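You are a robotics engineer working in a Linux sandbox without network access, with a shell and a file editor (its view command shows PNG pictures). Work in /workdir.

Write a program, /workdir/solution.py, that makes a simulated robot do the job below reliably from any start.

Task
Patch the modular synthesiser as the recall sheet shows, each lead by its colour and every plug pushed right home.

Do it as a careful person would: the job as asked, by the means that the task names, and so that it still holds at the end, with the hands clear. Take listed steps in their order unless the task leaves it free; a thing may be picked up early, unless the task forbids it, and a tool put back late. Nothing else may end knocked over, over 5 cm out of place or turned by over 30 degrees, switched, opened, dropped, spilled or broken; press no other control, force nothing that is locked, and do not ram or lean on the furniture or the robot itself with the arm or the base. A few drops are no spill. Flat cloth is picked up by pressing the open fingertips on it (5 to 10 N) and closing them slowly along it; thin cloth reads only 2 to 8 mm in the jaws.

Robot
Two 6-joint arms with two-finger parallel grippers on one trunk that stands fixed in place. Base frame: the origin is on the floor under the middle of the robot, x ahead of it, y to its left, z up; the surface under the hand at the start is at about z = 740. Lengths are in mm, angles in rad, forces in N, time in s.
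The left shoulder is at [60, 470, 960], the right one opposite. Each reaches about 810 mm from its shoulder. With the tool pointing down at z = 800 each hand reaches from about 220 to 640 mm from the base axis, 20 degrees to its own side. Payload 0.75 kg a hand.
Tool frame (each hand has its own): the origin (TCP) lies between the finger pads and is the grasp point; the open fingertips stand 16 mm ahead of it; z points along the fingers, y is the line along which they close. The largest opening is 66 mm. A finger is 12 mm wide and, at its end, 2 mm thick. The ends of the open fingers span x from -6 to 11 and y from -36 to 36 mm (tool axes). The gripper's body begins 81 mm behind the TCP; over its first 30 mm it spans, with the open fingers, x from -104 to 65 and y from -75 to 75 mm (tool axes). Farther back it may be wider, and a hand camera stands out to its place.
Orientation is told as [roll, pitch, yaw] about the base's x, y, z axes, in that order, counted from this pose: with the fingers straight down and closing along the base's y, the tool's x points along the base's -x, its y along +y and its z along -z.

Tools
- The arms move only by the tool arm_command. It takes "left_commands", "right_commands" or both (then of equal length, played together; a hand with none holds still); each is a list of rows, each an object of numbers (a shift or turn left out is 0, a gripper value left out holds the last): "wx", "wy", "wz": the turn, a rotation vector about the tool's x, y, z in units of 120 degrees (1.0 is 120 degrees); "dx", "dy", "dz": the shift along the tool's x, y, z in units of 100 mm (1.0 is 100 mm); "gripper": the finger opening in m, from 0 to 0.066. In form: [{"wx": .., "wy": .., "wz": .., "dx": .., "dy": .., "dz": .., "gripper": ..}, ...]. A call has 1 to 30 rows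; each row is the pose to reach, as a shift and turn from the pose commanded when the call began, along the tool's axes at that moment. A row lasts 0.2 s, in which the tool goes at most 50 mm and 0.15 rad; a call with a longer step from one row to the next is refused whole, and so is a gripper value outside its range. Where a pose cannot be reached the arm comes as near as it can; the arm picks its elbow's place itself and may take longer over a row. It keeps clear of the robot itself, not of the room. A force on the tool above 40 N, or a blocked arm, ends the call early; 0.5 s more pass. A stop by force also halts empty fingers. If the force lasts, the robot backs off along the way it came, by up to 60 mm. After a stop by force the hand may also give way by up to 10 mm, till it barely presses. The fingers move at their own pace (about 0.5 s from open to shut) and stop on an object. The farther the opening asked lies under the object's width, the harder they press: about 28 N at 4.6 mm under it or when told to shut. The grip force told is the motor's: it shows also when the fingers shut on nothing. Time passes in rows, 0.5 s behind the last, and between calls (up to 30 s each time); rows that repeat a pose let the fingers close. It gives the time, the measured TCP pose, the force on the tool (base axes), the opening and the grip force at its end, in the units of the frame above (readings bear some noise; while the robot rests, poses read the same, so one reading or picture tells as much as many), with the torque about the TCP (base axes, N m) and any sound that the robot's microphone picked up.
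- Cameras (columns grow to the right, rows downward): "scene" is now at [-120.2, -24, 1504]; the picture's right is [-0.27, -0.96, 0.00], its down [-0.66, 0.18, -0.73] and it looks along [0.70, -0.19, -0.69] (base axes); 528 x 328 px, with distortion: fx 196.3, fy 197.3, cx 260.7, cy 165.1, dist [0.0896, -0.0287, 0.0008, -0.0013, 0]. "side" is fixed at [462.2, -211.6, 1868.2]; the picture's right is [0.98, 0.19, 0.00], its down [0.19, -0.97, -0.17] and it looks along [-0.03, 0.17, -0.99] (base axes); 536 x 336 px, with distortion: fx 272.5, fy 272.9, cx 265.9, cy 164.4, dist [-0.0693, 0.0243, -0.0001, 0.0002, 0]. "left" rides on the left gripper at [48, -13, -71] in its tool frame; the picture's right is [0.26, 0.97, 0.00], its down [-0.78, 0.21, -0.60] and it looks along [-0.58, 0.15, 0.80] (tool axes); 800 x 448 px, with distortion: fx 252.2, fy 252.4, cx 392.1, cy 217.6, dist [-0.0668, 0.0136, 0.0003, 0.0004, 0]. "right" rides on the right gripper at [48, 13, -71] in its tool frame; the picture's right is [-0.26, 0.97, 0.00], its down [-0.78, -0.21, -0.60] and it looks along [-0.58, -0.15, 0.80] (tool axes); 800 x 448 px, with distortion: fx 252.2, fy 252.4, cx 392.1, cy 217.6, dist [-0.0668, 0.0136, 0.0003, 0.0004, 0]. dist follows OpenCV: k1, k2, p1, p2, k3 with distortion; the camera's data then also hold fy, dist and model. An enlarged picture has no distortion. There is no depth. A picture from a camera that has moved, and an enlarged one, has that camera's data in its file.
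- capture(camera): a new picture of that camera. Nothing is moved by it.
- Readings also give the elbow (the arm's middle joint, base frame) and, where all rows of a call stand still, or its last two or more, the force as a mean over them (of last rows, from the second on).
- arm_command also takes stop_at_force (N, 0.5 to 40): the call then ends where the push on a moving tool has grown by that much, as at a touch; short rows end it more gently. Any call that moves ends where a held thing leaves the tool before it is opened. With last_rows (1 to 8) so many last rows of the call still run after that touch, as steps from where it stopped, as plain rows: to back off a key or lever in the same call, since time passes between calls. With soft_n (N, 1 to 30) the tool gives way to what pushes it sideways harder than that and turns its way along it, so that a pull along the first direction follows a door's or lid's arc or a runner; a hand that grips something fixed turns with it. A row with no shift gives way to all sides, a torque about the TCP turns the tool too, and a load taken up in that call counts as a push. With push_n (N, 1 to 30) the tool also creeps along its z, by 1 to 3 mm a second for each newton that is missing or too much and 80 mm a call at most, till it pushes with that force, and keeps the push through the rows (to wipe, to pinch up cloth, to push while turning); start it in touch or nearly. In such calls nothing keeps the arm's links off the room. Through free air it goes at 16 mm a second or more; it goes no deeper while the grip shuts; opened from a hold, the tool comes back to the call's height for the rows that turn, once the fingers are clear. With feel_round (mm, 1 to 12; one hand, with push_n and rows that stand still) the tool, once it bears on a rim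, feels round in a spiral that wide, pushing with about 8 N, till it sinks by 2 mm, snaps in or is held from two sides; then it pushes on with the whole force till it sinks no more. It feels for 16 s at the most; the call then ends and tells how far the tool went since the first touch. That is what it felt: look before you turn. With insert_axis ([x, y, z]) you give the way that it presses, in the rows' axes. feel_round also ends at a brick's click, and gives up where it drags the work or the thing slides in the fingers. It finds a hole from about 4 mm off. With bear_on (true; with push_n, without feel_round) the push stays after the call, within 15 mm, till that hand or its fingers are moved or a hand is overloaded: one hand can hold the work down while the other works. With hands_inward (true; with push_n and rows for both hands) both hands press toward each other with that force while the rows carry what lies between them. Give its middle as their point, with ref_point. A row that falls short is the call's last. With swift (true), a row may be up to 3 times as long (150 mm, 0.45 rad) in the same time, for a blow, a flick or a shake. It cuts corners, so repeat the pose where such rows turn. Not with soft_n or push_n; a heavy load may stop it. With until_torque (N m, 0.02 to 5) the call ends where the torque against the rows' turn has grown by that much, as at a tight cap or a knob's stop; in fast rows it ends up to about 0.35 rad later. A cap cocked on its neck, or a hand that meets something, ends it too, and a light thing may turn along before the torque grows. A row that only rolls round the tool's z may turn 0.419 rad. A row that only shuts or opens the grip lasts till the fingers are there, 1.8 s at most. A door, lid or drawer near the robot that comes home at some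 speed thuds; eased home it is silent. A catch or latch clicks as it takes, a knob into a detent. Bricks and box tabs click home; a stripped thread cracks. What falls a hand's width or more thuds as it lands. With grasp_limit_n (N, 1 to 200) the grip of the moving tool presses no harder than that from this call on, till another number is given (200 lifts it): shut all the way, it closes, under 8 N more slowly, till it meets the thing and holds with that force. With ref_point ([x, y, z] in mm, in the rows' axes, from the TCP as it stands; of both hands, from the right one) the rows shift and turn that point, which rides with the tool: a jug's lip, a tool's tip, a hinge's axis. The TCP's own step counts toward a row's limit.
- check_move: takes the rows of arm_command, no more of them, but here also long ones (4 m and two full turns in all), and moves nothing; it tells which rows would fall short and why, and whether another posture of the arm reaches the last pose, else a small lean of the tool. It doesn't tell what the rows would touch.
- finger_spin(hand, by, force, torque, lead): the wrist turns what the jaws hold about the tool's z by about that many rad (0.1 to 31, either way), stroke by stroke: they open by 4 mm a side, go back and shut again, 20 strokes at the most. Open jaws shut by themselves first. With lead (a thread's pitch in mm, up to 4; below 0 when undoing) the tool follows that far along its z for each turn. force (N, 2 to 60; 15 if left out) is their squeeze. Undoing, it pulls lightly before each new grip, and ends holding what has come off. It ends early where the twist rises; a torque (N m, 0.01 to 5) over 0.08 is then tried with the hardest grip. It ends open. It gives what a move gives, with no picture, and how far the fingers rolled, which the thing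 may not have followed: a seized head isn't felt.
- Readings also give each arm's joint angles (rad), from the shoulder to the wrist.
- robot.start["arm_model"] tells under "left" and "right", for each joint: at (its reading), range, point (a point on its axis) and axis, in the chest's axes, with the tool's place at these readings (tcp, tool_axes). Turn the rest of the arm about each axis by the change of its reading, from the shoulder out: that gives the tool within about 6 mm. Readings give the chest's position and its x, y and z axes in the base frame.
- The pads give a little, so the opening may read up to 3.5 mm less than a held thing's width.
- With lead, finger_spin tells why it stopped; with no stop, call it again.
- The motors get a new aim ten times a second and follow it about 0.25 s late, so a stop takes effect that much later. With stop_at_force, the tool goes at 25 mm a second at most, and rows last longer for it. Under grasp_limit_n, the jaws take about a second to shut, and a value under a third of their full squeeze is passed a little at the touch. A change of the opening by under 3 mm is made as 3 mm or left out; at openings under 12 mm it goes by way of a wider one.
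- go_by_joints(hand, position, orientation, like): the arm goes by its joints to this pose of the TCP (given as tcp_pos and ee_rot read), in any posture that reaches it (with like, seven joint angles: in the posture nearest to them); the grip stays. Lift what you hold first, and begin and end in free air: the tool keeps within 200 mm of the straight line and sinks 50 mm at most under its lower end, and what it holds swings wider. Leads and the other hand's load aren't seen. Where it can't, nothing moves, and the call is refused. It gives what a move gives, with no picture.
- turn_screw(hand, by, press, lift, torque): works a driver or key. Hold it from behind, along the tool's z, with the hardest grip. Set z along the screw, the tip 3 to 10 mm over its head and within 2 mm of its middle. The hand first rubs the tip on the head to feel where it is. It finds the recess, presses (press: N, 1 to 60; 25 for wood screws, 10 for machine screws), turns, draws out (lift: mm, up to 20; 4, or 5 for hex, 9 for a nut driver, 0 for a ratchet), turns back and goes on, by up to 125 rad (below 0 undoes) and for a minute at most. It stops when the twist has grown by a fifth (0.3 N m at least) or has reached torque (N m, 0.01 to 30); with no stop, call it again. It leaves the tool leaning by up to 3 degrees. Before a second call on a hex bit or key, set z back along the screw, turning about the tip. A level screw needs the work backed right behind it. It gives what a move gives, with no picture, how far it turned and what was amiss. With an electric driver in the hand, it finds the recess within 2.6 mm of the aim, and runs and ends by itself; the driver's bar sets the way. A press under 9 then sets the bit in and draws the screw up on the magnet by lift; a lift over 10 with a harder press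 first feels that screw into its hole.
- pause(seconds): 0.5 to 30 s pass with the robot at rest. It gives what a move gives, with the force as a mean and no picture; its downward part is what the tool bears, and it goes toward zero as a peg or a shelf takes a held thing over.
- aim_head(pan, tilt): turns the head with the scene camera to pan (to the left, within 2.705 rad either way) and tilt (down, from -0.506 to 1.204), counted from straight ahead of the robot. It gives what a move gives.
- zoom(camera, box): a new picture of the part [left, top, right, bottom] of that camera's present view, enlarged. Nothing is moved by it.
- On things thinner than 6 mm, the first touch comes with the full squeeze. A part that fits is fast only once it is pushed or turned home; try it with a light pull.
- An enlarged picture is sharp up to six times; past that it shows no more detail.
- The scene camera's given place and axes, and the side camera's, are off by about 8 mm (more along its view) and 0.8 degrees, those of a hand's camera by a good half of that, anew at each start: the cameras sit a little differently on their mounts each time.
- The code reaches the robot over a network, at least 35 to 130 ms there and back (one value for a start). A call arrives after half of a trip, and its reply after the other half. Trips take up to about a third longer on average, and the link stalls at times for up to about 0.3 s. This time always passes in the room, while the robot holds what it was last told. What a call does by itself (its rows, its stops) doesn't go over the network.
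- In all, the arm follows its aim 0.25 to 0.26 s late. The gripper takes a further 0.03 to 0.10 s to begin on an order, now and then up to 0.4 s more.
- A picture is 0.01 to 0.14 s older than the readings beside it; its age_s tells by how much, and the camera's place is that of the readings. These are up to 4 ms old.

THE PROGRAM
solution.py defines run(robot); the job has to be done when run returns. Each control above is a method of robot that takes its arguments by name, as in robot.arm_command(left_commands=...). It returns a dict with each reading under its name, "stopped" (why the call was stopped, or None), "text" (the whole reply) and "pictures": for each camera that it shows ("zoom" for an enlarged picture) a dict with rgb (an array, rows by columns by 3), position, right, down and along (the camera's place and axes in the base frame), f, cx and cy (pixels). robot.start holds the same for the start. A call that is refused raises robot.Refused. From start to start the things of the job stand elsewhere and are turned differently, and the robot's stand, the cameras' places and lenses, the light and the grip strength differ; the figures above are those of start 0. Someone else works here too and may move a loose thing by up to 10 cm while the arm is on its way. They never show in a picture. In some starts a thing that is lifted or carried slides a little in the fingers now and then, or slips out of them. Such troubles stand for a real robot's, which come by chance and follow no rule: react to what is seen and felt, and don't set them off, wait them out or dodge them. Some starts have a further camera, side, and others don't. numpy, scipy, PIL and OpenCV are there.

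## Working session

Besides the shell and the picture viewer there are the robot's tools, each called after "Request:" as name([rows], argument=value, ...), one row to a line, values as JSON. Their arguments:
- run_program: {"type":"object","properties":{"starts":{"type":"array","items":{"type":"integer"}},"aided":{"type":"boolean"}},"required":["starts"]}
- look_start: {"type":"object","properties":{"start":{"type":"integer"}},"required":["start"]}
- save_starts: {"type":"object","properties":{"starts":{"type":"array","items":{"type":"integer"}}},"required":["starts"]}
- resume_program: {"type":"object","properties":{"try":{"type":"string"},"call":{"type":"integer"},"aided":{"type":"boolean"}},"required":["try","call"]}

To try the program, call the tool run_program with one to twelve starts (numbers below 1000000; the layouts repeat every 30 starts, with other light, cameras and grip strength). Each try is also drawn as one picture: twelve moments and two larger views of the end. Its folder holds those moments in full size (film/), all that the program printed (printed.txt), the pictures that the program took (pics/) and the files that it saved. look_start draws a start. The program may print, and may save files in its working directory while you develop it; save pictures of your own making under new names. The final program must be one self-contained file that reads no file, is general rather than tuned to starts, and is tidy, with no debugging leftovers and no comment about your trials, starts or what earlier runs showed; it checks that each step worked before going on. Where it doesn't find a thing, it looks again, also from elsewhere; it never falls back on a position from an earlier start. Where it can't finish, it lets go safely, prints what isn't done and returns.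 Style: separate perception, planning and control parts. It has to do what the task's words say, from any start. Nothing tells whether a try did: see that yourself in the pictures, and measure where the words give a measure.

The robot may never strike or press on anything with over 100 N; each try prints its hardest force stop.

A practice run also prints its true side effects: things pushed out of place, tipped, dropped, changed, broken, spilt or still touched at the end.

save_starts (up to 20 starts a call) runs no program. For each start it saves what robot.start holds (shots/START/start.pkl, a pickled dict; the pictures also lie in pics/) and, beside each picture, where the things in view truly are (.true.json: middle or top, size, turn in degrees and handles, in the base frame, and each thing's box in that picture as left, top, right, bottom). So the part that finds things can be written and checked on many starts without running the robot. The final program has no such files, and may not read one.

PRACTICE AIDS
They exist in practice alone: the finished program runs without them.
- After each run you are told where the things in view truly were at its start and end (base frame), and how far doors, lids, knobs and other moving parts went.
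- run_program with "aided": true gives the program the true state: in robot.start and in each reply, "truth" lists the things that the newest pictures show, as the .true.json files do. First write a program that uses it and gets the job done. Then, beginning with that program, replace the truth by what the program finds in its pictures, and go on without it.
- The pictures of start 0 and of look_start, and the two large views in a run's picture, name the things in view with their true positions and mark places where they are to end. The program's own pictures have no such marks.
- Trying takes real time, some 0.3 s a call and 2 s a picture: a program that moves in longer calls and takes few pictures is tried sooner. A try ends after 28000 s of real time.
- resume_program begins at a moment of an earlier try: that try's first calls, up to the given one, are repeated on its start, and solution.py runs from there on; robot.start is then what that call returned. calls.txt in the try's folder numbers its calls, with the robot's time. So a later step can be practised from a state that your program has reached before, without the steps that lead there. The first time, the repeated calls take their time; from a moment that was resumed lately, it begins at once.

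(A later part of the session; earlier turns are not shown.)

```bash
cd /workdir; cat src/n_job.py
```

```text
# --------------------------------------------------------------------------------------------------
# The job: moving about and taking stock
# --------------------------------------------------------------------------------------------------

@dataclass
class Stock:
    """The leads on one side of the desk: their plugs, their outlines in each picture, and how they cover each other."""
    plugs: dict = field(default_factory=dict)
    marks: list = field(default_factory=list)
    covers: collections.Counter = field(default_factory=collections.Counter)

    def add(self, colour, plug):
        if all(distance(plug.at(45.0), other.at(45.0)) > 12.0 for other in self.plugs.get(colour, ())):
            self.plugs.setdefault(colour, []).append(plug)

    def clutter(self, colour, plug, spot):
        return max(clutter(marks, colour, plug, spot) for marks in self.marks)

    def hindrance(self, colour):
        """The cost of taking a lead now: for others that lie across it, or where it would be gripped."""
        return (sum(3.0 * ramp(self.covers[colour, other] - self.covers[other, colour], 3.0, 10.0) for other in self.plugs)
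                + 1.5 * min(self.clutter(colour, plug, PIN_SPOT) for plug in self.plugs[colour]))


class Workplace:
    """The rig in its room: free moves that keep clear of everything, and the first look round."""

    def __init__(self, robot):
        self.rig, self.room, self.rng = Rig(robot), Room(), np.random.default_rng(1)
        self.hands = list(self.rig.hands.values())
        self.lead = None  # the colour of the lead that is being worked on

    def other(self, hand):
        return self.hands[1 - self.hands.index(hand)]

    def holders(self):
        return [hand for hand in self.hands if hand.held is not None]

    def seated_end(self):
        return next(map(self.room.plug_in, self.room.jacks_of(self.lead)), None)

    def cable_gap(self, postures):
        """How far the cable in hand stays from the arms, and from being taut, with some hands in these postures."""
        ends = [hand.plug(postures.get(hand)) for hand in self.holders()] + [self.seated_end()]
        if not self.holders():
            return np.inf
        cable = cable_balls(*ends[:2]) if ends[1] else dangling_balls(ends[0])
        gap = min(apart(cable, arm_balls(hand.model, postures.get(hand, hand.joints), hand.gap)[FINGERS * (hand.held is not None):])
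                  for hand in self.hands)
        return min(max(gap, -5.0) + CABLE_GIVE, slack(*ends[:2]) if ends[1] else np.inf)

    def clearance(self, postures):
        """The least gap with some hands in these postures, and the rest where they are."""
        bodies = {hand: hand.balls(postures.get(hand)) for hand in self.hands}
        return min(apart(*bodies.values()), *(self.room.clearance(bodies[hand]) for hand in postures))

    def travel(self, goals, speed=220.0, gap=None, easing=3):
        """Takes the hands through free air to these postures."""
        def split(joints):
            return dict(zip(goals, joints.reshape(-1, 6)))

        for _ in range(3):
            path = find_route(np.concatenate([hand.joints for hand in goals]), np.concatenate(list(goals.values())),
                              lambda joints: min(self.clearance(split(joints)), self.cable_gap(split(joints))),
                              lambda joints: all(hand.model.margin(part) > 0.08 for hand, part in split(joints).items()),
                              self.rng)
            if path is not None:
                if self.rig.follow(dict(zip(goals, np.split(path, len(goals), axis=1))), speed, gap, easing):
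                    return
                if self.rig.reply["stopped"]:
                    raise Setback(f"a free move was cut short ({self.rig.reply['stopped']})")
        raise Setback("no clear way was found")

    def rest_posture(self, hand):
        place = np.array([330.0, -hand.model.sign * 430.0, 1060.0])
        return hand.model.posture(pose(tool_axes(bearing(hand.model, place), 0.2, 0.0), place))

    def rest(self, *hands):
        goals = {hand: self.rest_posture(hand) for hand in hands}
        if any(np.abs(joints - hand.joints).max() > 0.05 for hand, joints in goals.items()):
            self.travel(goals)

    def go_look(self, hand, points, azimuths=range(-90, 91, 30), tilts=(0, 15), rolls=range(-90, 91, 15),
                reaches=(330, 380)):
        """Goes where the hand's camera shows most of the points."""
        def merit(joints):
            shown = in_sight(hand.model, hand.model.true_pose(joints), points).mean()
            return 10 * shown + min(self.clearance({hand: joints}), 50.0) / 10 - 0.3 * distance(joints, hand.joints)

        postures = [joints for joints in outlooks(hand.model, points.mean(axis=0), azimuths, tilts, rolls, reaches)
                    if self.clearance({hand: joints}) > 20.0]
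        if not postures:
            raise Setback(f"the {hand.side} hand can't look at {points.mean(axis=0).round()}")
        self.travel({hand: max(postures, key=merit)})

    def find_panel(self):
        """The panel's rough frame, from the first picture that shows enough of its jacks."""
        for x, y in ((400, -20), (330, -120), (470, 80), (470, -120), (330, 80), (560, -20), (400, 220), (400, -260)):
            hand = self.rig.hands["left" if y > 0 else "right"]
            with attempt():
                self.rest(self.other(hand))
                self.go_look(hand, JACKS + [x, y, PANEL_Z])
                view = self.rig.look(hand)
                if (sighting := sight_panel(view)) and len(sighting.jacks) >= 11:
                    frame = view.camera @ inverse(sighting.camera_on_panel)
                    return pose(turn_z(math.atan2(frame[1, 0], frame[0, 0])), [*frame[:2, 3], PANEL_Z])
        raise Setback("the synthesiser was not found")

    def calibrate_arms(self):
        """Looks at the panel from differing postures, to learn how both arms truly stand and where the panel is."""
        self.room.set_panel(self.find_panel())
        jacks, sightings = apply(self.room.panel, JACKS), {side: [] for side in SIDES}
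        for hand in self.hands[::-1]:
            self.rest(self.other(hand))
            azimuths = hand.model.sign * np.arange(5, 96, 15)
            postures = [joints for joints in outlooks(hand.model, jacks.mean(axis=0), azimuths, (0, 15, 30, 45),
                                                      range(-135, 136, 15), (200, 250, 310))
                        if in_sight(hand.model, hand.model.true_pose(joints), jacks).sum() >= 14
                        and self.clearance({hand: joints}) > 50.0]
            for joints in diverse(postures, 6, hand.joints) + postures[::len(postures) // 6 + 1]:
                with attempt():
                    self.travel({hand: joints}, gap=66.0)
                    self.rig.pause(0.5)
                    sightings[hand.side] += filter(None, [sight_panel(self.rig.look(hand))])
                if len(sightings[hand.side]) == 6:
                    break
        arms = {hand.side: hand.model for hand in self.hands}
        for _ in range(2):
            if min(map(len, sightings.values())) < 4:
                raise Setback("the panel was seen too seldom to calibrate the arms")
            for side, arm in arms.items():
                arm.told_mount = mean_pose([sighting.view.told_mount for sighting in sightings[side]])
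            panel, misfits = calibrate(arms, sightings)
            fitting = iter(misfits < 3.0)
            sightings = {side: [sighting for sighting in sightings[side] if next(fitting)] for side in arms}
        note("panel", panel[:3, 3], np.degrees(np.arctan2(panel[1, 0], panel[0, 0])), misfits.max())
        self.room.set_panel(panel)
        for hand in self.hands:
            hand.tint = grey_tint(sightings[hand.side])

    def read_patch(self):
        """Each lead's two jacks, from the recall sheet."""
        corners = np.array([(x, y, 0.0) for x in (-70.0, 70.0) for y in (-230.0, 230.0)])
        for hand, across in itertools.product(self.hands, (0.0, 110.0, -110.0)):
            with attempt():
                self.rest(self.other(hand))
                self.go_look(hand, apply(expected_sheet(self.room.panel), corners + [0.0, across, 0.0]),
                             hand.model.sign * np.array([0, 10, 20]), (45, 55, 65), range(-30, 31, 15), (380, 440))
                for points in (apply(expected_sheet(self.room.panel), corners * 1.25 + [0.0, across, 0.0]), None):
                    if reading := read_sheet(self.rig.look(hand, points), self.room.panel):
                        self.room.set_sheet(reading[0])
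                        return reading[1]
        raise Setback("the recall sheet could not be read")

    def survey(self, side, colours, thorough):
        """What lies on one side of the desk, of the leads of these colours; if thorough, on and round the synthesiser too."""
        hand, stock = self.rig.hands[side], Stock()
        middle, half = np.array([480.0, -hand.model.sign * 300.0]), (290.0, 380.0)
        patches = [(x, middle[1] * 1.1, 250.0) for x in (400.0, 590.0)]
        if thorough:
            x, y = self.room.panel[:2, 3]
            patches += [(x + dx, y - hand.model.sign * dy, 130.0) for dx, dy in ((110, 100), (-90, 100), (-90, 260), (0, 0))]
        for x, y, width in patches:
            points = np.array([(x + dx, y + dy, TABLE_Z) for dx in (-110, 0, 110) for dy in (-width, 0, width)])
            with attempt():
                self.go_look(hand, points, reaches=(380, 430))
                view = self.rig.look(hand, points)
                view.blank(self.room.sheet, *SHEET_HALF_SIZE)
                levels = [([*middle, TABLE_Z], half)] + thorough * [(self.room.panel[:3, 3], (130.0, 200.0))]
                for colour, level in itertools.product(colours, levels):
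                    for plug in lying_plugs(view, colour, *level):
                        if -8.0 < self.room.clearance(plug_balls(plug), ("stand", "plugs")) < 4.0:
                            stock.add(colour, plug)
                view.blank(self.room.panel, 110.0, 180.0)
                marks, covers = lead_marks(view, stock.plugs, middle, half)
                stock.marks.append(marks)
                stock.covers |= covers
        return stock

    def check_panel(self, hand):
        """Looks whether the synthesiser has been shifted; if so, notes its new place and breaks off the step."""
        if (panel := moved_panel(self.rig.look(hand), self.room.panel, self.room.seated)) is not None:
            self.room.set_panel(panel)
            raise Setback("the synthesiser has been shifted")
```

```bash
cd /workdir; cat src/o_hands.py
```

```text
# --------------------------------------------------------------------------------------------------
# The job: handling plugs
# --------------------------------------------------------------------------------------------------

WHOLE_PLUG = np.array([0.0, PLUG_LENGTH])
STAND_OFF, OPENING = 100.0, 36.0
PIN_GAP, BARREL_GAP = 4.9, 12.5  # what the fingers read on a plug
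PROUD = 4.0  # a plug whose barrel stands higher above its jack is not home
SWING_PERIOD, SWING_DECAY = 1.25, 15.0  # of a hanging lead, in s
CALM = round(SWING_PERIOD / ROW_TIME)  # moves that ease over so many rows leave a hanging lead at rest


class Handler(Workplace):
    """The steps that get a plug from the desk into a jack."""

    def __init__(self, robot):
        super().__init__(robot)
        self.failed_entries = collections.defaultdict(list)

    def choose(self, options, further_cost, what):
        choice = cheapest(options, further_cost)
        if choice is None:
            raise Setback(f"no posture was found to {what}")
        return choice

    def glide(self, hand, target, speed=120.0, gap=None):
        if not self.rig.follow({hand: hand.line_to(target)}, speed, gap):
            raise Setback(f"the {hand.side} hand was stopped ({self.rig.reply['stopped']})")

    def settle(self, hand, target, within=1.2):
        """Brings the hand to a pose close by, as exactly as its joints allow."""
        for _ in range(3):
            if not self.rig.ease(hand, target):
                raise Setback(f"the {hand.side} hand was stopped ({self.rig.reply['stopped']})")
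            if distance(hand.pose[:3, 3], target[:3, 3]) < within:
                break

    def see(self, hand, guess, doubt):
        plug, share = find_plug(self.rig.look(hand, guess.at(WHOLE_PLUG), 10.0 + 1.2 * doubt), self.lead, guess, doubt)
        if share < GOOD_FIT:
            raise Setback(f"the {self.lead} plug is not where the {hand.side} hand looked for it")
        return plug

    def see_still(self, hand, guess, doubt):
        """A hanging plug, once it has stopped swinging."""
        for _ in range(5):
            views = []
            for _ in range(3):
                time.sleep(SWING_PERIOD / 4)
                views.append(self.rig.look(hand, guess.at(WHOLE_PLUG), 10.0 + 1.2 * doubt))
            plugs = [plug for plug, share in (find_plug(view, self.lead, guess, doubt) for view in views) if share > GOOD_FIT]
            if len(plugs) < 2:
                break
            places = np.array([plug.at(45.0) for plug in plugs])
            axis, swing = unit(sum(plug.axis for plug in plugs)), distance(places, places.mean(axis=0)).max()
            guess, doubt = Plug(places.mean(axis=0) - 45.0 * axis, axis), 12.0 + swing
            note(f"swing {swing:.1f}")
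            if swing < 3.0:
                return guess
            self.rig.pause(float(np.clip(SWING_DECAY * math.log(swing / 2.2), 3.0, 30.0)))
        raise Setback(f"the {self.lead} plug was not seen to hang still")

    def way_in(self, hand, tool, opening):
        """The least gap as the open hand comes along its fingers to a pose; minus infinity if it can't."""
        postures = [hand.model.posture(backed(tool, length), 0.1) for length in (STAND_OFF, STAND_OFF / 2, 0.0)]
        if any(joints is None for joints in postures) or np.abs(np.diff(postures, axis=0)).max() > 0.9:
            return -np.inf
        bodies = [hand.balls(joints, opening) for joints in postures]
        return min(min(self.room.clearance(balls[2 * FINGER_END:]), apart(balls, self.room.plugs)) for balls in bodies)

    def close_in(self, hand, plug, grip):
        """From its stand-off the open hand comes round a plug, and is corrected by sight on the way."""
        self.glide(hand, backed(realigned(hand.pose, grip, plug), 35.0))
        plug = self.see(hand, plug, 4.0)
        self.settle(hand, realigned(hand.pose, grip, plug), 2.5)
        plug = self.see(hand, plug, 3.0)
        target = realigned(hand.pose, grip, plug)
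        if distance(target[:3, 3], hand.pose[:3, 3]) > 1.5:
            self.settle(hand, target)
        return plug

    def shut_on(self, hand, plug, grip, with_pin=True):
        """Shuts the fingers, and checks by their gap and by sight that they hold the plug as meant."""
        held, opening = plug.moved(inverse(hand.pose)), hand.gap
        self.rig.grip(hand, 0.0)
        hand.held = Plug(held.tip * [1, 0, 1], unit(held.axis * [1, 0, 1]))
        try:
            self.check_grip(hand, 1.5, with_pin)
            if not grip_is(hand.held, grip) or abs(hand.gap - (PIN_GAP if by_pin(grip) else BARREL_GAP)) > 0.15 * hand.gap:
                raise Setback(f"the {hand.side} hand got a poor grip on the {self.lead} plug")
        except Setback:
            self.let_go(hand, opening)
            raise

    def check_grip(self, hand, doubt=0.3, with_pin=True):
        """Refines where the plug sits in the fingers, or finds it anew if it has slid."""
        if hand.gap < 2.0:
            hand.held = None
            raise Setback(f"the {hand.side} hand does not hold the {self.lead} plug")
        view, best = self.rig.look(hand, hand.plug().at(WHOLE_PLUG), 16.0), (None, 0.0)
        LOG[-1].update(colour=self.lead, guess=(hand.plug().tip, hand.plug().axis))
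        for shift, reaches in ((doubt, (3.0 * doubt, 1.5)), (4.0, (4.0, 3.0, 1.5)), (10.0, (10.0, 6.0, 3.0, 1.5))):
            plug, share = fit_plug(view, self.lead, hand.plug(), in_fingers(hand.pose, hand.held, shift, 0.025 * shift), reaches, with_pin)
            best = (plug, share) if share > best[1] + 0.07 else best
            note(f"grip#{view.n} {hand.side} {shift} {share:.2f}") if shift == doubt or best[0] is plug else None
            if best[1] > 0.9:
                break
        if best[1] < 0.8 * GOOD_FIT:
            raise Setback(f"the {self.lead} plug does not show in the {hand.side} hand")
        hand.held = best[0].moved(inverse(hand.pose))
        LOG[-1].update(plug=(best[0].tip, best[0].axis), share=best[1])
        note(f"holds at {grip_spot(hand.held):.1f} slant {grip_slant(hand.held):.1f}", hand.held.at(grip_spot(hand.held))[1:], hand.gap)

    def pick(self, hand, spots):
        """Takes a plug from the desk; spots lists the choices as cost, plug and distance from its tip."""
        options = [(cost + strain(hand.model, joints) + (tool[2, 1] / 0.12) ** 2 + ((slant + 90) / 25) ** 2, tool, grip, plug)
                   for cost, plug, spot in spots for slant in (-90, -75, -60, -105) for grip in [gripped(spot, slant, 9.0)]
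                   for joints, tool in carries(hand.model, grip, plug, 5) if tool[2, 2] < 0 and abs(tool[2, 1]) < 0.3]
        tool, grip, plug = self.choose(options, lambda tool, *_: squeeze(self.way_in(hand, tool, 28.0), 3.0, 20.0),
                                       f"pick up the {self.lead} lead")
        self.travel({hand: hand.model.posture(backed(tool, STAND_OFF))}, gap=22.0 if by_pin(grip) else 28.0)
        plug = self.see(hand, plug, 10.0)
        self.glide(hand, backed(realigned(hand.pose, grip, plug), 35.0))
        plug = self.see(hand, plug, 4.0)
        self.settle(hand, shifted(realigned(hand.pose, grip, plug), 9.0 * UP), 2.0)
        plug = self.see(hand, plug, 3.0)
        target = realigned(hand.pose, grip, plug)
        self.settle(hand, shifted(target, 0.5 * UP), 1.6)
        note("down", hand.pose[:3, 3] - target[:3, 3], hand.force)
        self.shut_on(hand, plug, grip)
        self.glide(hand, shifted(hand.pose, 110.0 * UP))
        self.check_grip(hand)

    def carry(self, hand, joints, speed=160.0):
        """Travels so gently that a dangling lead does not swing."""
        self.travel({hand: joints}, speed, easing=CALM)

    def hold_up(self, hand, places, speed=160.0):
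        """Carries a held plug to the best of some places, with its cable leaving it downward if the arm allows."""
        axes = [-UP] + [unit(heading(deg(azimuth)) - UP * slope) for azimuth in range(0, 360, 30) for slope in (2.5, 1.0, 0.3, -0.2)]
        options = [(cost + strain(hand.model, joints) + 1.0 * (1 + axis[2]) + 0.15 * distance(joints, hand.joints), joints)
                   for place, cost in places for axis in axes
                   for joints, _ in carries(hand.model, hand.held, Plug(place - PLUG_LENGTH * axis, axis), 20)]
        joints, = self.choose(options, lambda joints: squeeze(self.clearance({hand: joints}), 20.0, 50.0)
                              + squeeze(self.cable_gap({hand: joints}), 18.0, 40.0), "hold the lead up")
        self.carry(hand, joints, speed)

    def lift(self, hand):
        """Raises a lead over the place where it lay, slowly while its other plug leaves the ground."""
        x, y, _ = hand.plug().at(PLUG_LENGTH)
        for z, speed in ((1060.0, 160.0), (1190.0, 35.0), (1300.0, 160.0)):
            self.hold_up(hand, [(np.array([min(x - 30.0, 480.0), np.clip(y, -520.0, 520.0), z]), 0.0)], speed)

    def hang(self, hand):
        """Lets the lead's other plug hang where the other hand can take it."""
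        places = [(np.array([x, -hand.model.sign * y, z]), (1410.0 - z) / 60)
                  for x, y in self.rng.uniform([265.0, 30.0], [315.0, 80.0], (3, 2)) for z in (1340.0, 1380.0, 1410.0)]
        self.hold_up(hand, places)

    def take(self, hand, plug, grip, doubt):
        """Takes a plug that hangs or lies anywhere within reach."""
        def choose_tool(plug):
            holder = self.other(hand).balls()
            options = [(strain(hand.model, joints) + 0.1 * distance(joints, hand.joints), tool)
                       for joints, tool in carries(hand.model, grip, plug, 10)]
            return self.choose(options, lambda tool: squeeze(self.way_in(hand, tool, OPENING), 5.0, 40.0) + squeeze(
                apart(hand.balls(hand.model.posture(tool)), holder), 5.0, 40.0), f"take the {self.lead} plug")[0]

        self.travel({hand: hand.model.posture(backed(choose_tool(plug), STAND_OFF))}, gap=OPENING)
        plug = self.see_still(hand, plug, doubt)
        note("hangs", plug.at(45.0), plug.axis)
        tool = backed(choose_tool(plug), STAND_OFF - 20.0)
        if gap_between(tool, hand.pose)[1] > 0.3 or distance(tool[:3, 3], hand.pose[:3, 3]) > 45.0:
            self.travel({hand: hand.model.posture(tool)})
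            plug = self.see(hand, plug, 8.0)
        self.shut_on(hand, self.close_in(hand, plug, grip), grip)

    def hand_over(self, giver, grips):
        """Passes a plug to the other hand; the lead's other plug hangs free, or is seated."""
        taker, seated, options = self.other(giver), self.seated_end(), []
        self.rest(taker)
        for _ in range(260):
            axis = unit(self.rng.normal(size=3) + [-0.8, 0.0, 0.0])
            if seated is None:
                place = self.rng.uniform([300.0, -110.0, 1270.0], [460.0, 110.0, 1420.0])
                cost = (1420.0 - place[2]) / 100 + 2.0 * max(axis[2] + 0.2, 0.0)
            else:
                place = seated.tip + self.rng.uniform([-150.0, -200.0, 210.0], [90.0, 200.0, 330.0])
                cost = squeeze(slack(Plug(place - 45.0 * axis, axis), seated), 15.0, 60.0)
            plug, grip = Plug(place - 45.0 * axis, axis), grips[self.rng.integers(len(grips))]
            if cost < np.inf:
                gives = [(strain(giver.model, joints) + 0.15 * distance(joints, giver.joints), joints, tool)
                         for joints, tool in carries(giver.model, giver.held, plug, 20)]
                takes = [(strain(taker.model, joints), joints, tool) for joints, tool in carries(taker.model, grip, plug, 20)]
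                options += [(cost + give[0] + take[0] + max(give[2][:3, 2] @ take[2][:3, 2], 0.0), give[1], take[2], grip)
                            for give in gives for take in takes if abs(give[2][:3, 1] @ take[2][:3, 1]) < 0.9
                            or give[2][:3, 2] @ take[2][:3, 2] < 0]

        def crush(give, tool, grip):
            way, body = self.way_in(taker, tool, OPENING), giver.balls(give)
            away = giver.model.posture(backed(giver.model.true_pose(give), 60.0), 0.1)
            if way < 10.0 or away is None or np.abs(away - give).max() > 0.6:
                return np.inf
            bare = arm_balls(giver.model, give, giver.gap)
            bodies = [arm_balls(taker.model, taker.model.posture(backed(tool, length)), OPENING) for length in (0, 50, STAND_OFF)]
            cable = (cable_balls(giver.plug(give), seated) if seated else dangling_balls(giver.plug(give)))[2:]
            return (squeeze(min(way, self.room.clearance(body), self.room.clearance(giver.balls(away))), 10.0, 60.0)
                    + squeeze(min(apart(bare, balls) for balls in bodies), 3.0, 10.0)
                    + squeeze(min(apart(bare[FINGERS:], balls[FINGERS:]) for balls in bodies), 15.0, 50.0)
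                    + squeeze(min(apart(cable, balls) for balls in (bare, *bodies)), -100.0, 15.0) * 20)

        give, tool, grip = self.choose(options, crush, f"pass the {self.lead} plug on")
        note("handover", giver.plug(give).at(45.0), giver.plug(give).axis)
        self.carry(giver, give)
        self.check_grip(giver)
        self.travel({taker: taker.model.posture(backed(tool, STAND_OFF))}, gap=OPENING)
        self.shut_on(taker, self.close_in(taker, self.see(taker, giver.plug(), 5.0), grip), grip)
        self.let_go(giver)
        self.check_grip(taker)
        self.rest(giver)

    def let_go(self, hand, opening=OPENING, length=60.0):
        """Opens the fingers, and draws them back as far as there is room."""
        self.rig.grip(hand, opening, rows=1)
        hand.held = None
        least = min(self.clearance({hand: hand.joints}) - 3.0, 3.0)
        for goal in (backed(hand.pose, share * length) for share in (1.0, 0.7, 0.4)):
            if (path := hand.model.line(hand.joints, goal)) and self.clearance({hand: path[-1]}) > least:
                if not self.rig.follow({hand: path}, 120.0):
                    self.glide(hand, goal)
                break

    def lay_down(self, hand):
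        """Lowers a lead that dangles from the hand onto the desk beside the synthesiser."""
        y = np.clip(self.room.panel[1, 3] - hand.model.sign * 330.0, -520.0, 420.0)
        for x, z in ((480.0, 1200.0), (430.0, 1000.0), (360.0, 860.0), (340.0, 790.0)):
            postures = [hand.model.posture(pose(tool_axes(0.0, tilt, 0.0), [x, y, z])) for tilt in (0.0, 0.4, 0.8, 1.2)]
            options = [(number, joints) for number, joints in enumerate(postures) if joints is not None]
            self.carry(hand, *self.choose(options, lambda joints: squeeze(self.clearance({hand: joints}), 5.0, 10.0),
                                          "lay the lead down"))

    def wait_posture(self, hand, inserter, postures):
        """Where a hand can keep its plug while the other goes through some postures with the lead's other plug."""
        plugs, bodies = [inserter.plug(joints) for joints in postures], [inserter.balls(joints) for joints in postures]
        options, now = [], hand.plug()
        for _ in range(200):
            axis = unit(now.axis + 0.5 * self.rng.normal(size=3))
            place = plugs[-1].tip + self.rng.uniform([-120.0, -220.0, 150.0], [100.0, 220.0, 400.0])
            plug = Plug(place - 45.0 * axis, axis)
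            cost = squeeze(min(slack(plug, other) for other in plugs), 15.0, 60.0)
            if cost < np.inf:
                options += [(cost + strain(hand.model, joints) + 0.3 * distance(joints, hand.joints), joints)
                            for joints, _ in carries(hand.model, hand.held, plug, 20)]

        def crush(joints):
            body = hand.balls(joints)
            cable = min(apart(cable_balls(hand.plug(joints), plug)[2:-4], np.vstack([body, other]))
                        for plug, other in zip(plugs, bodies))
            return (squeeze(min(self.room.clearance(body), *(apart(body, other) for other in bodies)), 20.0, 70.0)
                    + 20 * squeeze(cable, -100.0, 15.0))

        return self.choose(options, crush, "hold the lead's other end")[0]

    def choose_entry(self, hand, jack, held):
        """The tool pose in which the hand holds a plug seated in this jack."""
        others = self.room.seated_balls(set(self.room.seated) - {jack})
        options = [(cost + crowding(apart(balls, others)) + brushing(apart(balls, self.room.cables))
                    + sum(angle_between(tool[:3, 2], failed) < 0.3 for failed in self.failed_entries[hand.side, jack]), tool)
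                   for tool, cost, balls in entries(hand.model, self.room, jack, held)]
        return self.choose(options, lambda tool: 0.0, f"reach {JACK_NAMES[jack]}")[0]

    def see_jack(self, hand, jack):
        for _ in range(2):
            mouth, share = fit_jack(self.rig.look(hand, self.room.jack(jack)[None], 30.0), self.room.panel, jack)
            note(f"jack {share:.2f}", mouth - self.room.jack(jack))
            if share > 0.3 and distance(mouth, self.room.jack(jack)) < 8.0:
                return mouth
            self.glide(hand, shifted(hand.pose, 12.0 * UP))
        raise Setback(f"{JACK_NAMES[jack]} does not show where it should")

    def insert(self, hand, jack):
        """Pushes the held plug home in a jack; the lead's other plug is seated, or in the other hand."""
        home = self.choose_entry(hand, jack, hand.held)
        postures = [hand.model.posture(tool) for tool in (shifted(home, (PIN_LENGTH + OVER_JACK) * UP), withdrawn(home), home)]
        note("azimuth", round(np.degrees(np.arctan2(home[1, 2], home[0, 2]))), hand.model.posture(home))
        other, goals = self.other(hand), {hand: postures[0]}
        if other.held is None:
            self.rest(other)
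        else:
            goals[other] = self.wait_posture(other, hand, postures)
        self.travel(goals, 160.0)
        for holder in goals:
            self.check_grip(holder)
        self.check_panel(hand)
        if not fit_to_push(hand.held):
            raise Setback(f"the {self.lead} plug has slid in the fingers")
        try:
            self.glide(hand, realigned(home, hand.held, Plug(self.room.jack(jack) + 16.0 * UP, UP)))
            mouth = self.see_jack(hand, jack)
            self.check_grip(hand, with_pin=False)
            self.find_hole(hand, mouth)
            self.press(hand, mouth)
        except Setback:
            self.failed_entries[hand.side, jack].append(home[:3, 2])
            self.draw_out(hand)
            raise
        self.room.set_seated(jack, self.lead)
        self.withdraw(hand)

    def withdraw(self, hand):
        """Eases off a seated plug, lets go of it, and leaves the panel straight upward."""
        if hand.held is not None:
            self.rig.bear(hand, -UP, 1, 12)
        goal = withdrawn(hand.pose)
        self.let_go(hand, 24.0, 45.0)
        self.glide(hand, goal)

    def grasp_seated(self, hand, jack):
        """Takes hold of the plug that stands in a jack."""
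        home = self.choose_entry(hand, jack, PUSH_GRIP)
        self.rest(self.other(hand))
        self.travel({hand: hand.model.posture(withdrawn(home))}, gap=24.0)
        self.check_panel(hand)
        try:
            self.glide(hand, backed(home, 45.0))
            plug = self.see_standing(hand, self.lead, self.room.jack(jack))
            if plug is None:
                raise Setback(f"the {self.lead} plug does not show in {JACK_NAMES[jack]}")
            self.settle(hand, realigned(home, PUSH_GRIP, Plug(plug.at(BARREL_SPOT) - BARREL_SPOT * UP, UP)))
            self.shut_on(hand, plug, PUSH_GRIP, False)
        except Setback:
            self.failed_entries[hand.side, jack].append(home[:3, 2])
            self.withdraw(hand)
            raise

    def see_standing(self, hand, colour, mouth):
        return standing_plug(self.rig.look(hand, mouth + np.outer([0.0, 70.0], UP), 12.0), colour, mouth)

    def unplug(self, hand, jack):
        """Pulls a lead's one seated plug, and raises it till the other one hangs free."""
        self.grasp_seated(hand, jack)
        self.draw_out(hand)
        self.room.set_seated(jack, None)
        self.check_grip(hand)
        self.lift(hand)

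    def reseat(self, hand, jack):
        """Pushes home a plug that stands proud in its jack."""
        self.grasp_seated(hand, jack)
        try:
            self.press(hand, self.room.jack(jack))
        finally:
            self.withdraw(hand)

    def find_hole(self, hand, mouth):
        """Probes lightly till the pin slips into the jack."""
        view_line, misses = unit((mouth - apply(hand.pose, hand.model.mount[:3, 3]))[:2]), []
        for _ in range(8):
            hover = realigned(hand.pose, hand.held, Plug(mouth + next_probe(misses, view_line) + 2.5 * UP, UP))
            self.settle(hand, hover, 1.3)
            offset, tips = hand.offset(), []
            while len(tips) < 3 or tips[-1][2] < tips[-2][2] - 0.3:
                self.rig.ease(hand, shifted(hover, (hand.pose[2, 3] - hover[2, 3] - 4.5) * UP), 40.0, offset)
                tips.append(hand.plug().tip - mouth)
                note("probe", tips[-1], hand.force)
                if tips[-1][2] < -3.5:
                    return
            misses.append(tips[-1][:2])
            self.rig.ease(hand, shifted(hand.pose, 5.0 * UP), 40.0, offset)
        raise Setback(f"the {self.lead} plug does not find the hole")

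    def press(self, hand, mouth):
        """Pushes the held plug down, harder and harder, till it is heard or seen to be home."""
        snaps = self.rig.sounds["snap"]
        for force in (8, 14, 19, 24, 29):
            went_on = self.rig.bear(hand, -UP, force)
            proud = hand.plug().at(PIN_LENGTH)[2] - mouth[2]
            note(f"push {force} {proud:.1f}", hand.force, self.rig.sounds["snap"] > snaps)
            if self.rig.sounds["snap"] > snaps:
                return
            if not went_on or proud > 20.0 and force > 10:
                break
        plug = self.see_standing(hand, self.lead, mouth)
        if plug is None or plug.at(PIN_LENGTH)[2] - mouth[2] > PROUD:
            raise Setback(f"the {self.lead} plug did not go home")

    def draw_out(self, hand):
        """Pulls the held plug straight up out of its jack, and raises it."""
        for force in (8, 16, 24, 30, 30, 30):
            if hand.gap < 2.0 or hand.plug().tip[2] > PANEL_Z - 10.0:
                self.glide(hand, shifted(hand.pose, (PANEL_Z + OVER_JACK - hand.plug().tip[2]) * UP), 60.0)
                return
            self.rig.bear(hand, UP, force, 6)
            note(f"pull {force}", hand.plug().tip[2] - PANEL_Z, hand.force)
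        self.withdraw(hand)
        raise Setback(f"the {self.lead} plug can't be pulled out")
```

```bash
cd /workdir; cat src/p_job.py
```

```text
# --------------------------------------------------------------------------------------------------
# The job: lead by lead
# --------------------------------------------------------------------------------------------------

PIN_GRIPS = [gripped(PIN_SPOT, slant, 7.0) for slant in (-70, -90, -110)]
MOST_STEPS = 40  # with one lead; it takes about five if all goes well
MOST_ROUNDS = 5  # of patching and inspecting


class Patcher(Handler):
    """The whole job: read the sheet, patch lead by lead, and inspect the result."""

    def __init__(self, robot):
        super().__init__(robot)
        self.patch, self.planner, self.picker = {}, None, None
        self.stock, self.steps, self.lifted, self.proud = {}, collections.Counter(), set(), set()

    def replan(self):
        self.planner = Planner([hand.model for hand in self.hands], self.room, self.patch, self.failed_entries)

    def prepare(self):
        self.calibrate_arms()
        self.patch = self.read_patch()
        self.replan()

    def open_leads(self):
        return [colour for colour in self.patch if len(self.room.jacks_of(colour)) < 2 and self.steps[colour] < MOST_STEPS]

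    def take_stock(self, side, thorough):
        self.rest(self.other(self.rig.hands[side]))
        self.stock[side] = self.survey(side, self.open_leads(), thorough)
        note("lying", side, {colour: [plug.at(45.0).round().astype(int).tolist() for plug in plugs] for colour, plugs in self.stock[side].plugs.items()},
             {colour: round(float(self.stock[side].hindrance(colour)), 1) for colour in self.stock[side].plugs})

    def choose_lead(self):
        """Settles which lead comes next, and which hand picks it up; tells whether there is one."""
        if begun := [colour for colour in self.open_leads() if self.room.jacks_of(colour)]:
            self.lead = begun[0]
            return True
        pickers = {}
        for thorough in (False, True):
            if len(pickers) < len(self.open_leads()):
                for side in SIDES:
                    if thorough or side not in self.stock:
                        self.take_stock(side, thorough)
                pickers = {colour: SIDES[number] for number in self.rng.permutation(2)
                           for colour in self.stock[SIDES[number]].plugs if colour in self.open_leads()}
        if pickers:
            delays = {colour: 0.3 * self.steps[colour] - 4.0 * (colour in self.lifted) + self.stock[side].hindrance(colour)
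                      for colour, side in pickers.items()}
            self.lead = self.planner.next_lead(self.room.seated, pickers, delays)
            self.picker = self.rig.hands[pickers[self.lead]]
        return bool(pickers)

    def plan(self, settled):
        """The cost and the steps (hand, jack) that finish the lead, with these hands among its pushers."""
        cost, steps = self.planner.lead_plan(self.lead, set(self.room.seated), self.picker.side, [hand.side for hand in settled])
        return cost, [(self.rig.hands[side], jack) for side, jack in steps]

    def hand_for(self, jack):
        """The hand that gets best at the plug in a jack."""
        return min(self.hands, key=lambda hand: self.planner.entry_cost(hand.side, jack, set(self.room.seated) - {jack}))

    def pick_lead(self):
        """Picks the lead up by a pin if the other hand is to push that plug, else by a barrel."""
        stock = self.stock.pop(self.picker.side)
        costs = {PIN_SPOT: self.plan([self.other(self.picker)])[0], BARREL_SPOT: self.plan([self.picker])[0] + 0.3}
        self.rest(self.other(self.picker))
        self.pick(self.picker, [(cost - min(costs.values()) + 3.0 * stock.clutter(self.lead, plug, spot), plug, spot)
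                                for plug in stock.plugs[self.lead] for spot, cost in costs.items()])
        self.lifted.add(self.lead)
        self.lift(self.picker)

    def advance(self):
        """The next step with the lead, from how it is held and seated now."""
        holders, seated = self.holders(), self.room.jacks_of(self.lead)
        steps = self.plan([self.other(hand) if by_pin(hand.held) else hand for hand in holders])[1]
        pushers = {hand for hand, _ in steps}
        ready = [(hand, jack) for hand, jack in steps if hand in holders and fit_to_push(hand.held)]
        note("plan", self.lead, [(hand.side, jack) for hand, jack in steps])
        if not holders and not seated:
            self.pick_lead()
        elif not holders:
            self.unplug(self.hand_for(seated[0]), seated[0])
        elif ready and (seated or len(holders) == 2):
            self.insert(*ready[0])
        elif len(holders) == 2:
            self.let_go(min(holders, key=lambda hand: by_pin(hand.held)))
        else:
            holder, taker = holders[0], self.other(holders[0])
            if not seated and taker in pushers and (fit_to_push if holder in pushers else by_pin)(holder.held):
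                self.rest(taker)
                self.hang(holder)
                self.check_grip(holder)
                self.take(taker, hanging_plug(holder.plug()), PUSH_GRIP, 45.0)
            else:
                self.hand_over(holder, [PUSH_GRIP] if by_pin(holder.held) else PIN_GRIPS)

    def release(self, hand):
        """Frees a hand; a lead that nothing else holds is laid down first."""
        if hand.gap > 2.0 and self.holders() == [hand] and not self.seated_end():
            with attempt():
                self.rest(self.other(hand))
                self.lay_down(hand)
        with attempt():
            self.let_go(hand)

    def clear_away(self, hand):
        """Takes an empty hand back to its rest, by way of a straight move back or up if need be."""
        for move in (lambda: None, lambda: self.let_go(hand, max(hand.gap, 24.0)),
                     lambda: self.glide(hand, shifted(hand.pose, 60.0 * UP))):
            with attempt():
                move()
                self.rest(hand)
                return

    def recover(self):
        """After a setback: sees what the hands still hold, and takes the empty ones out of the way."""
        for hand in self.holders():
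            try:
                self.check_grip(hand)
            except Setback as setback:
                print("setback:", setback)
                self.release(hand)
        for hand in self.hands:
            if hand.held is None and distance(hand.joints, self.rest_posture(hand)) > 0.1:
                with attempt():
                    self.let_go(hand, max(hand.gap, 24.0))
                self.clear_away(hand)
        self.replan()

    def free_hands(self):
        for hand in self.holders():
            self.release(hand)
        with attempt():
            self.rest(*self.hands)
        for hand in self.hands:
            self.clear_away(hand)

    def patch_lead(self):
        """Works on the chosen lead till it is patched, or back on the desk."""
        setbacks = 0
        while self.lead in self.open_leads():
            self.steps[self.lead] += 1
            try:
                self.advance()
            except Setback as setback:
                print("setback:", setback)
                snapshot(self, "setback")
                setbacks += 1
                self.recover()
                if not self.seated_end() and (setbacks > 5 or not self.holders()):
                    self.stock.clear()
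                    break
        self.free_hands()
        snapshot(self, self.lead)

    def inspect(self):
        """Looks at the plugs from several sides; notes which stand proud, and which jacks are empty after all."""
        heights, empty = {jack: [] for jack in self.room.seated}, collections.Counter()
        for azimuth, hand in itertools.product((20.0, 60.0, -10.0), self.hands):
            doubtful = [jack for jack in heights if min(heights[jack], default=np.inf) > PROUD]
            if not doubtful:
                break
            with attempt():
                self.rest(self.other(hand))
                self.go_look(hand, np.array([self.room.jack(jack) + 20.0 * UP for jack in doubtful]),
                             hand.model.sign * (azimuth + np.array([-8, 0, 8])), (25, 35, 45), range(-45, 46, 15), (230, 280, 330))
                self.check_panel(hand)
                for jack in doubtful:
                    mouth = self.room.jack(jack)
                    if in_sight(hand.model, hand.pose, mouth + 20.0 * UP):
                        if plug := self.see_standing(hand, self.room.seated[jack], mouth):
                            heights[jack].append(plug.at(PIN_LENGTH)[2] - mouth[2])
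                        else:
                            empty[jack] += fit_jack(self.rig.look(hand, mouth[None], 30.0), self.room.panel, jack)[1] > 0.5
        note("inspected", {jack: np.round(found, 1).tolist() for jack, found in heights.items()}, dict(empty))
        self.proud = {jack for jack in heights if min(heights[jack], default=0.0) > PROUD}
        for jack in heights:
            if empty[jack] and not heights[jack]:
                self.room.set_seated(jack, None)

    def undone(self):
        """What is still to do, in words."""
        if not self.patch:
            return ["the patch is not known, so no lead is plugged in"]
        return [f"the {colour} plug is not home in {JACK_NAMES[jack]}" for colour, jacks in self.patch.items()
                for jack in jacks if jack not in self.room.seated or jack in self.proud]

    def work(self):
        for _ in range(MOST_ROUNDS):
            with attempt():
                if not self.patch:
                    self.prepare()
                while self.choose_lead():
                    self.patch_lead()
                for jack in self.proud:
                    self.lead = self.room.seated[jack]
                    self.reseat(self.hand_for(jack), jack)
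                self.inspect()
                if not self.proud and not self.open_leads():
                    return
            self.stock.clear()
            self.free_hands()


def run(robot):
    patcher = Patcher(robot)
    try:
        patcher.work()
    finally:
        patcher.free_hands()
        print("\n".join(f"not done: {item}" for item in patcher.undone()) or "The synthesiser is patched.")
```

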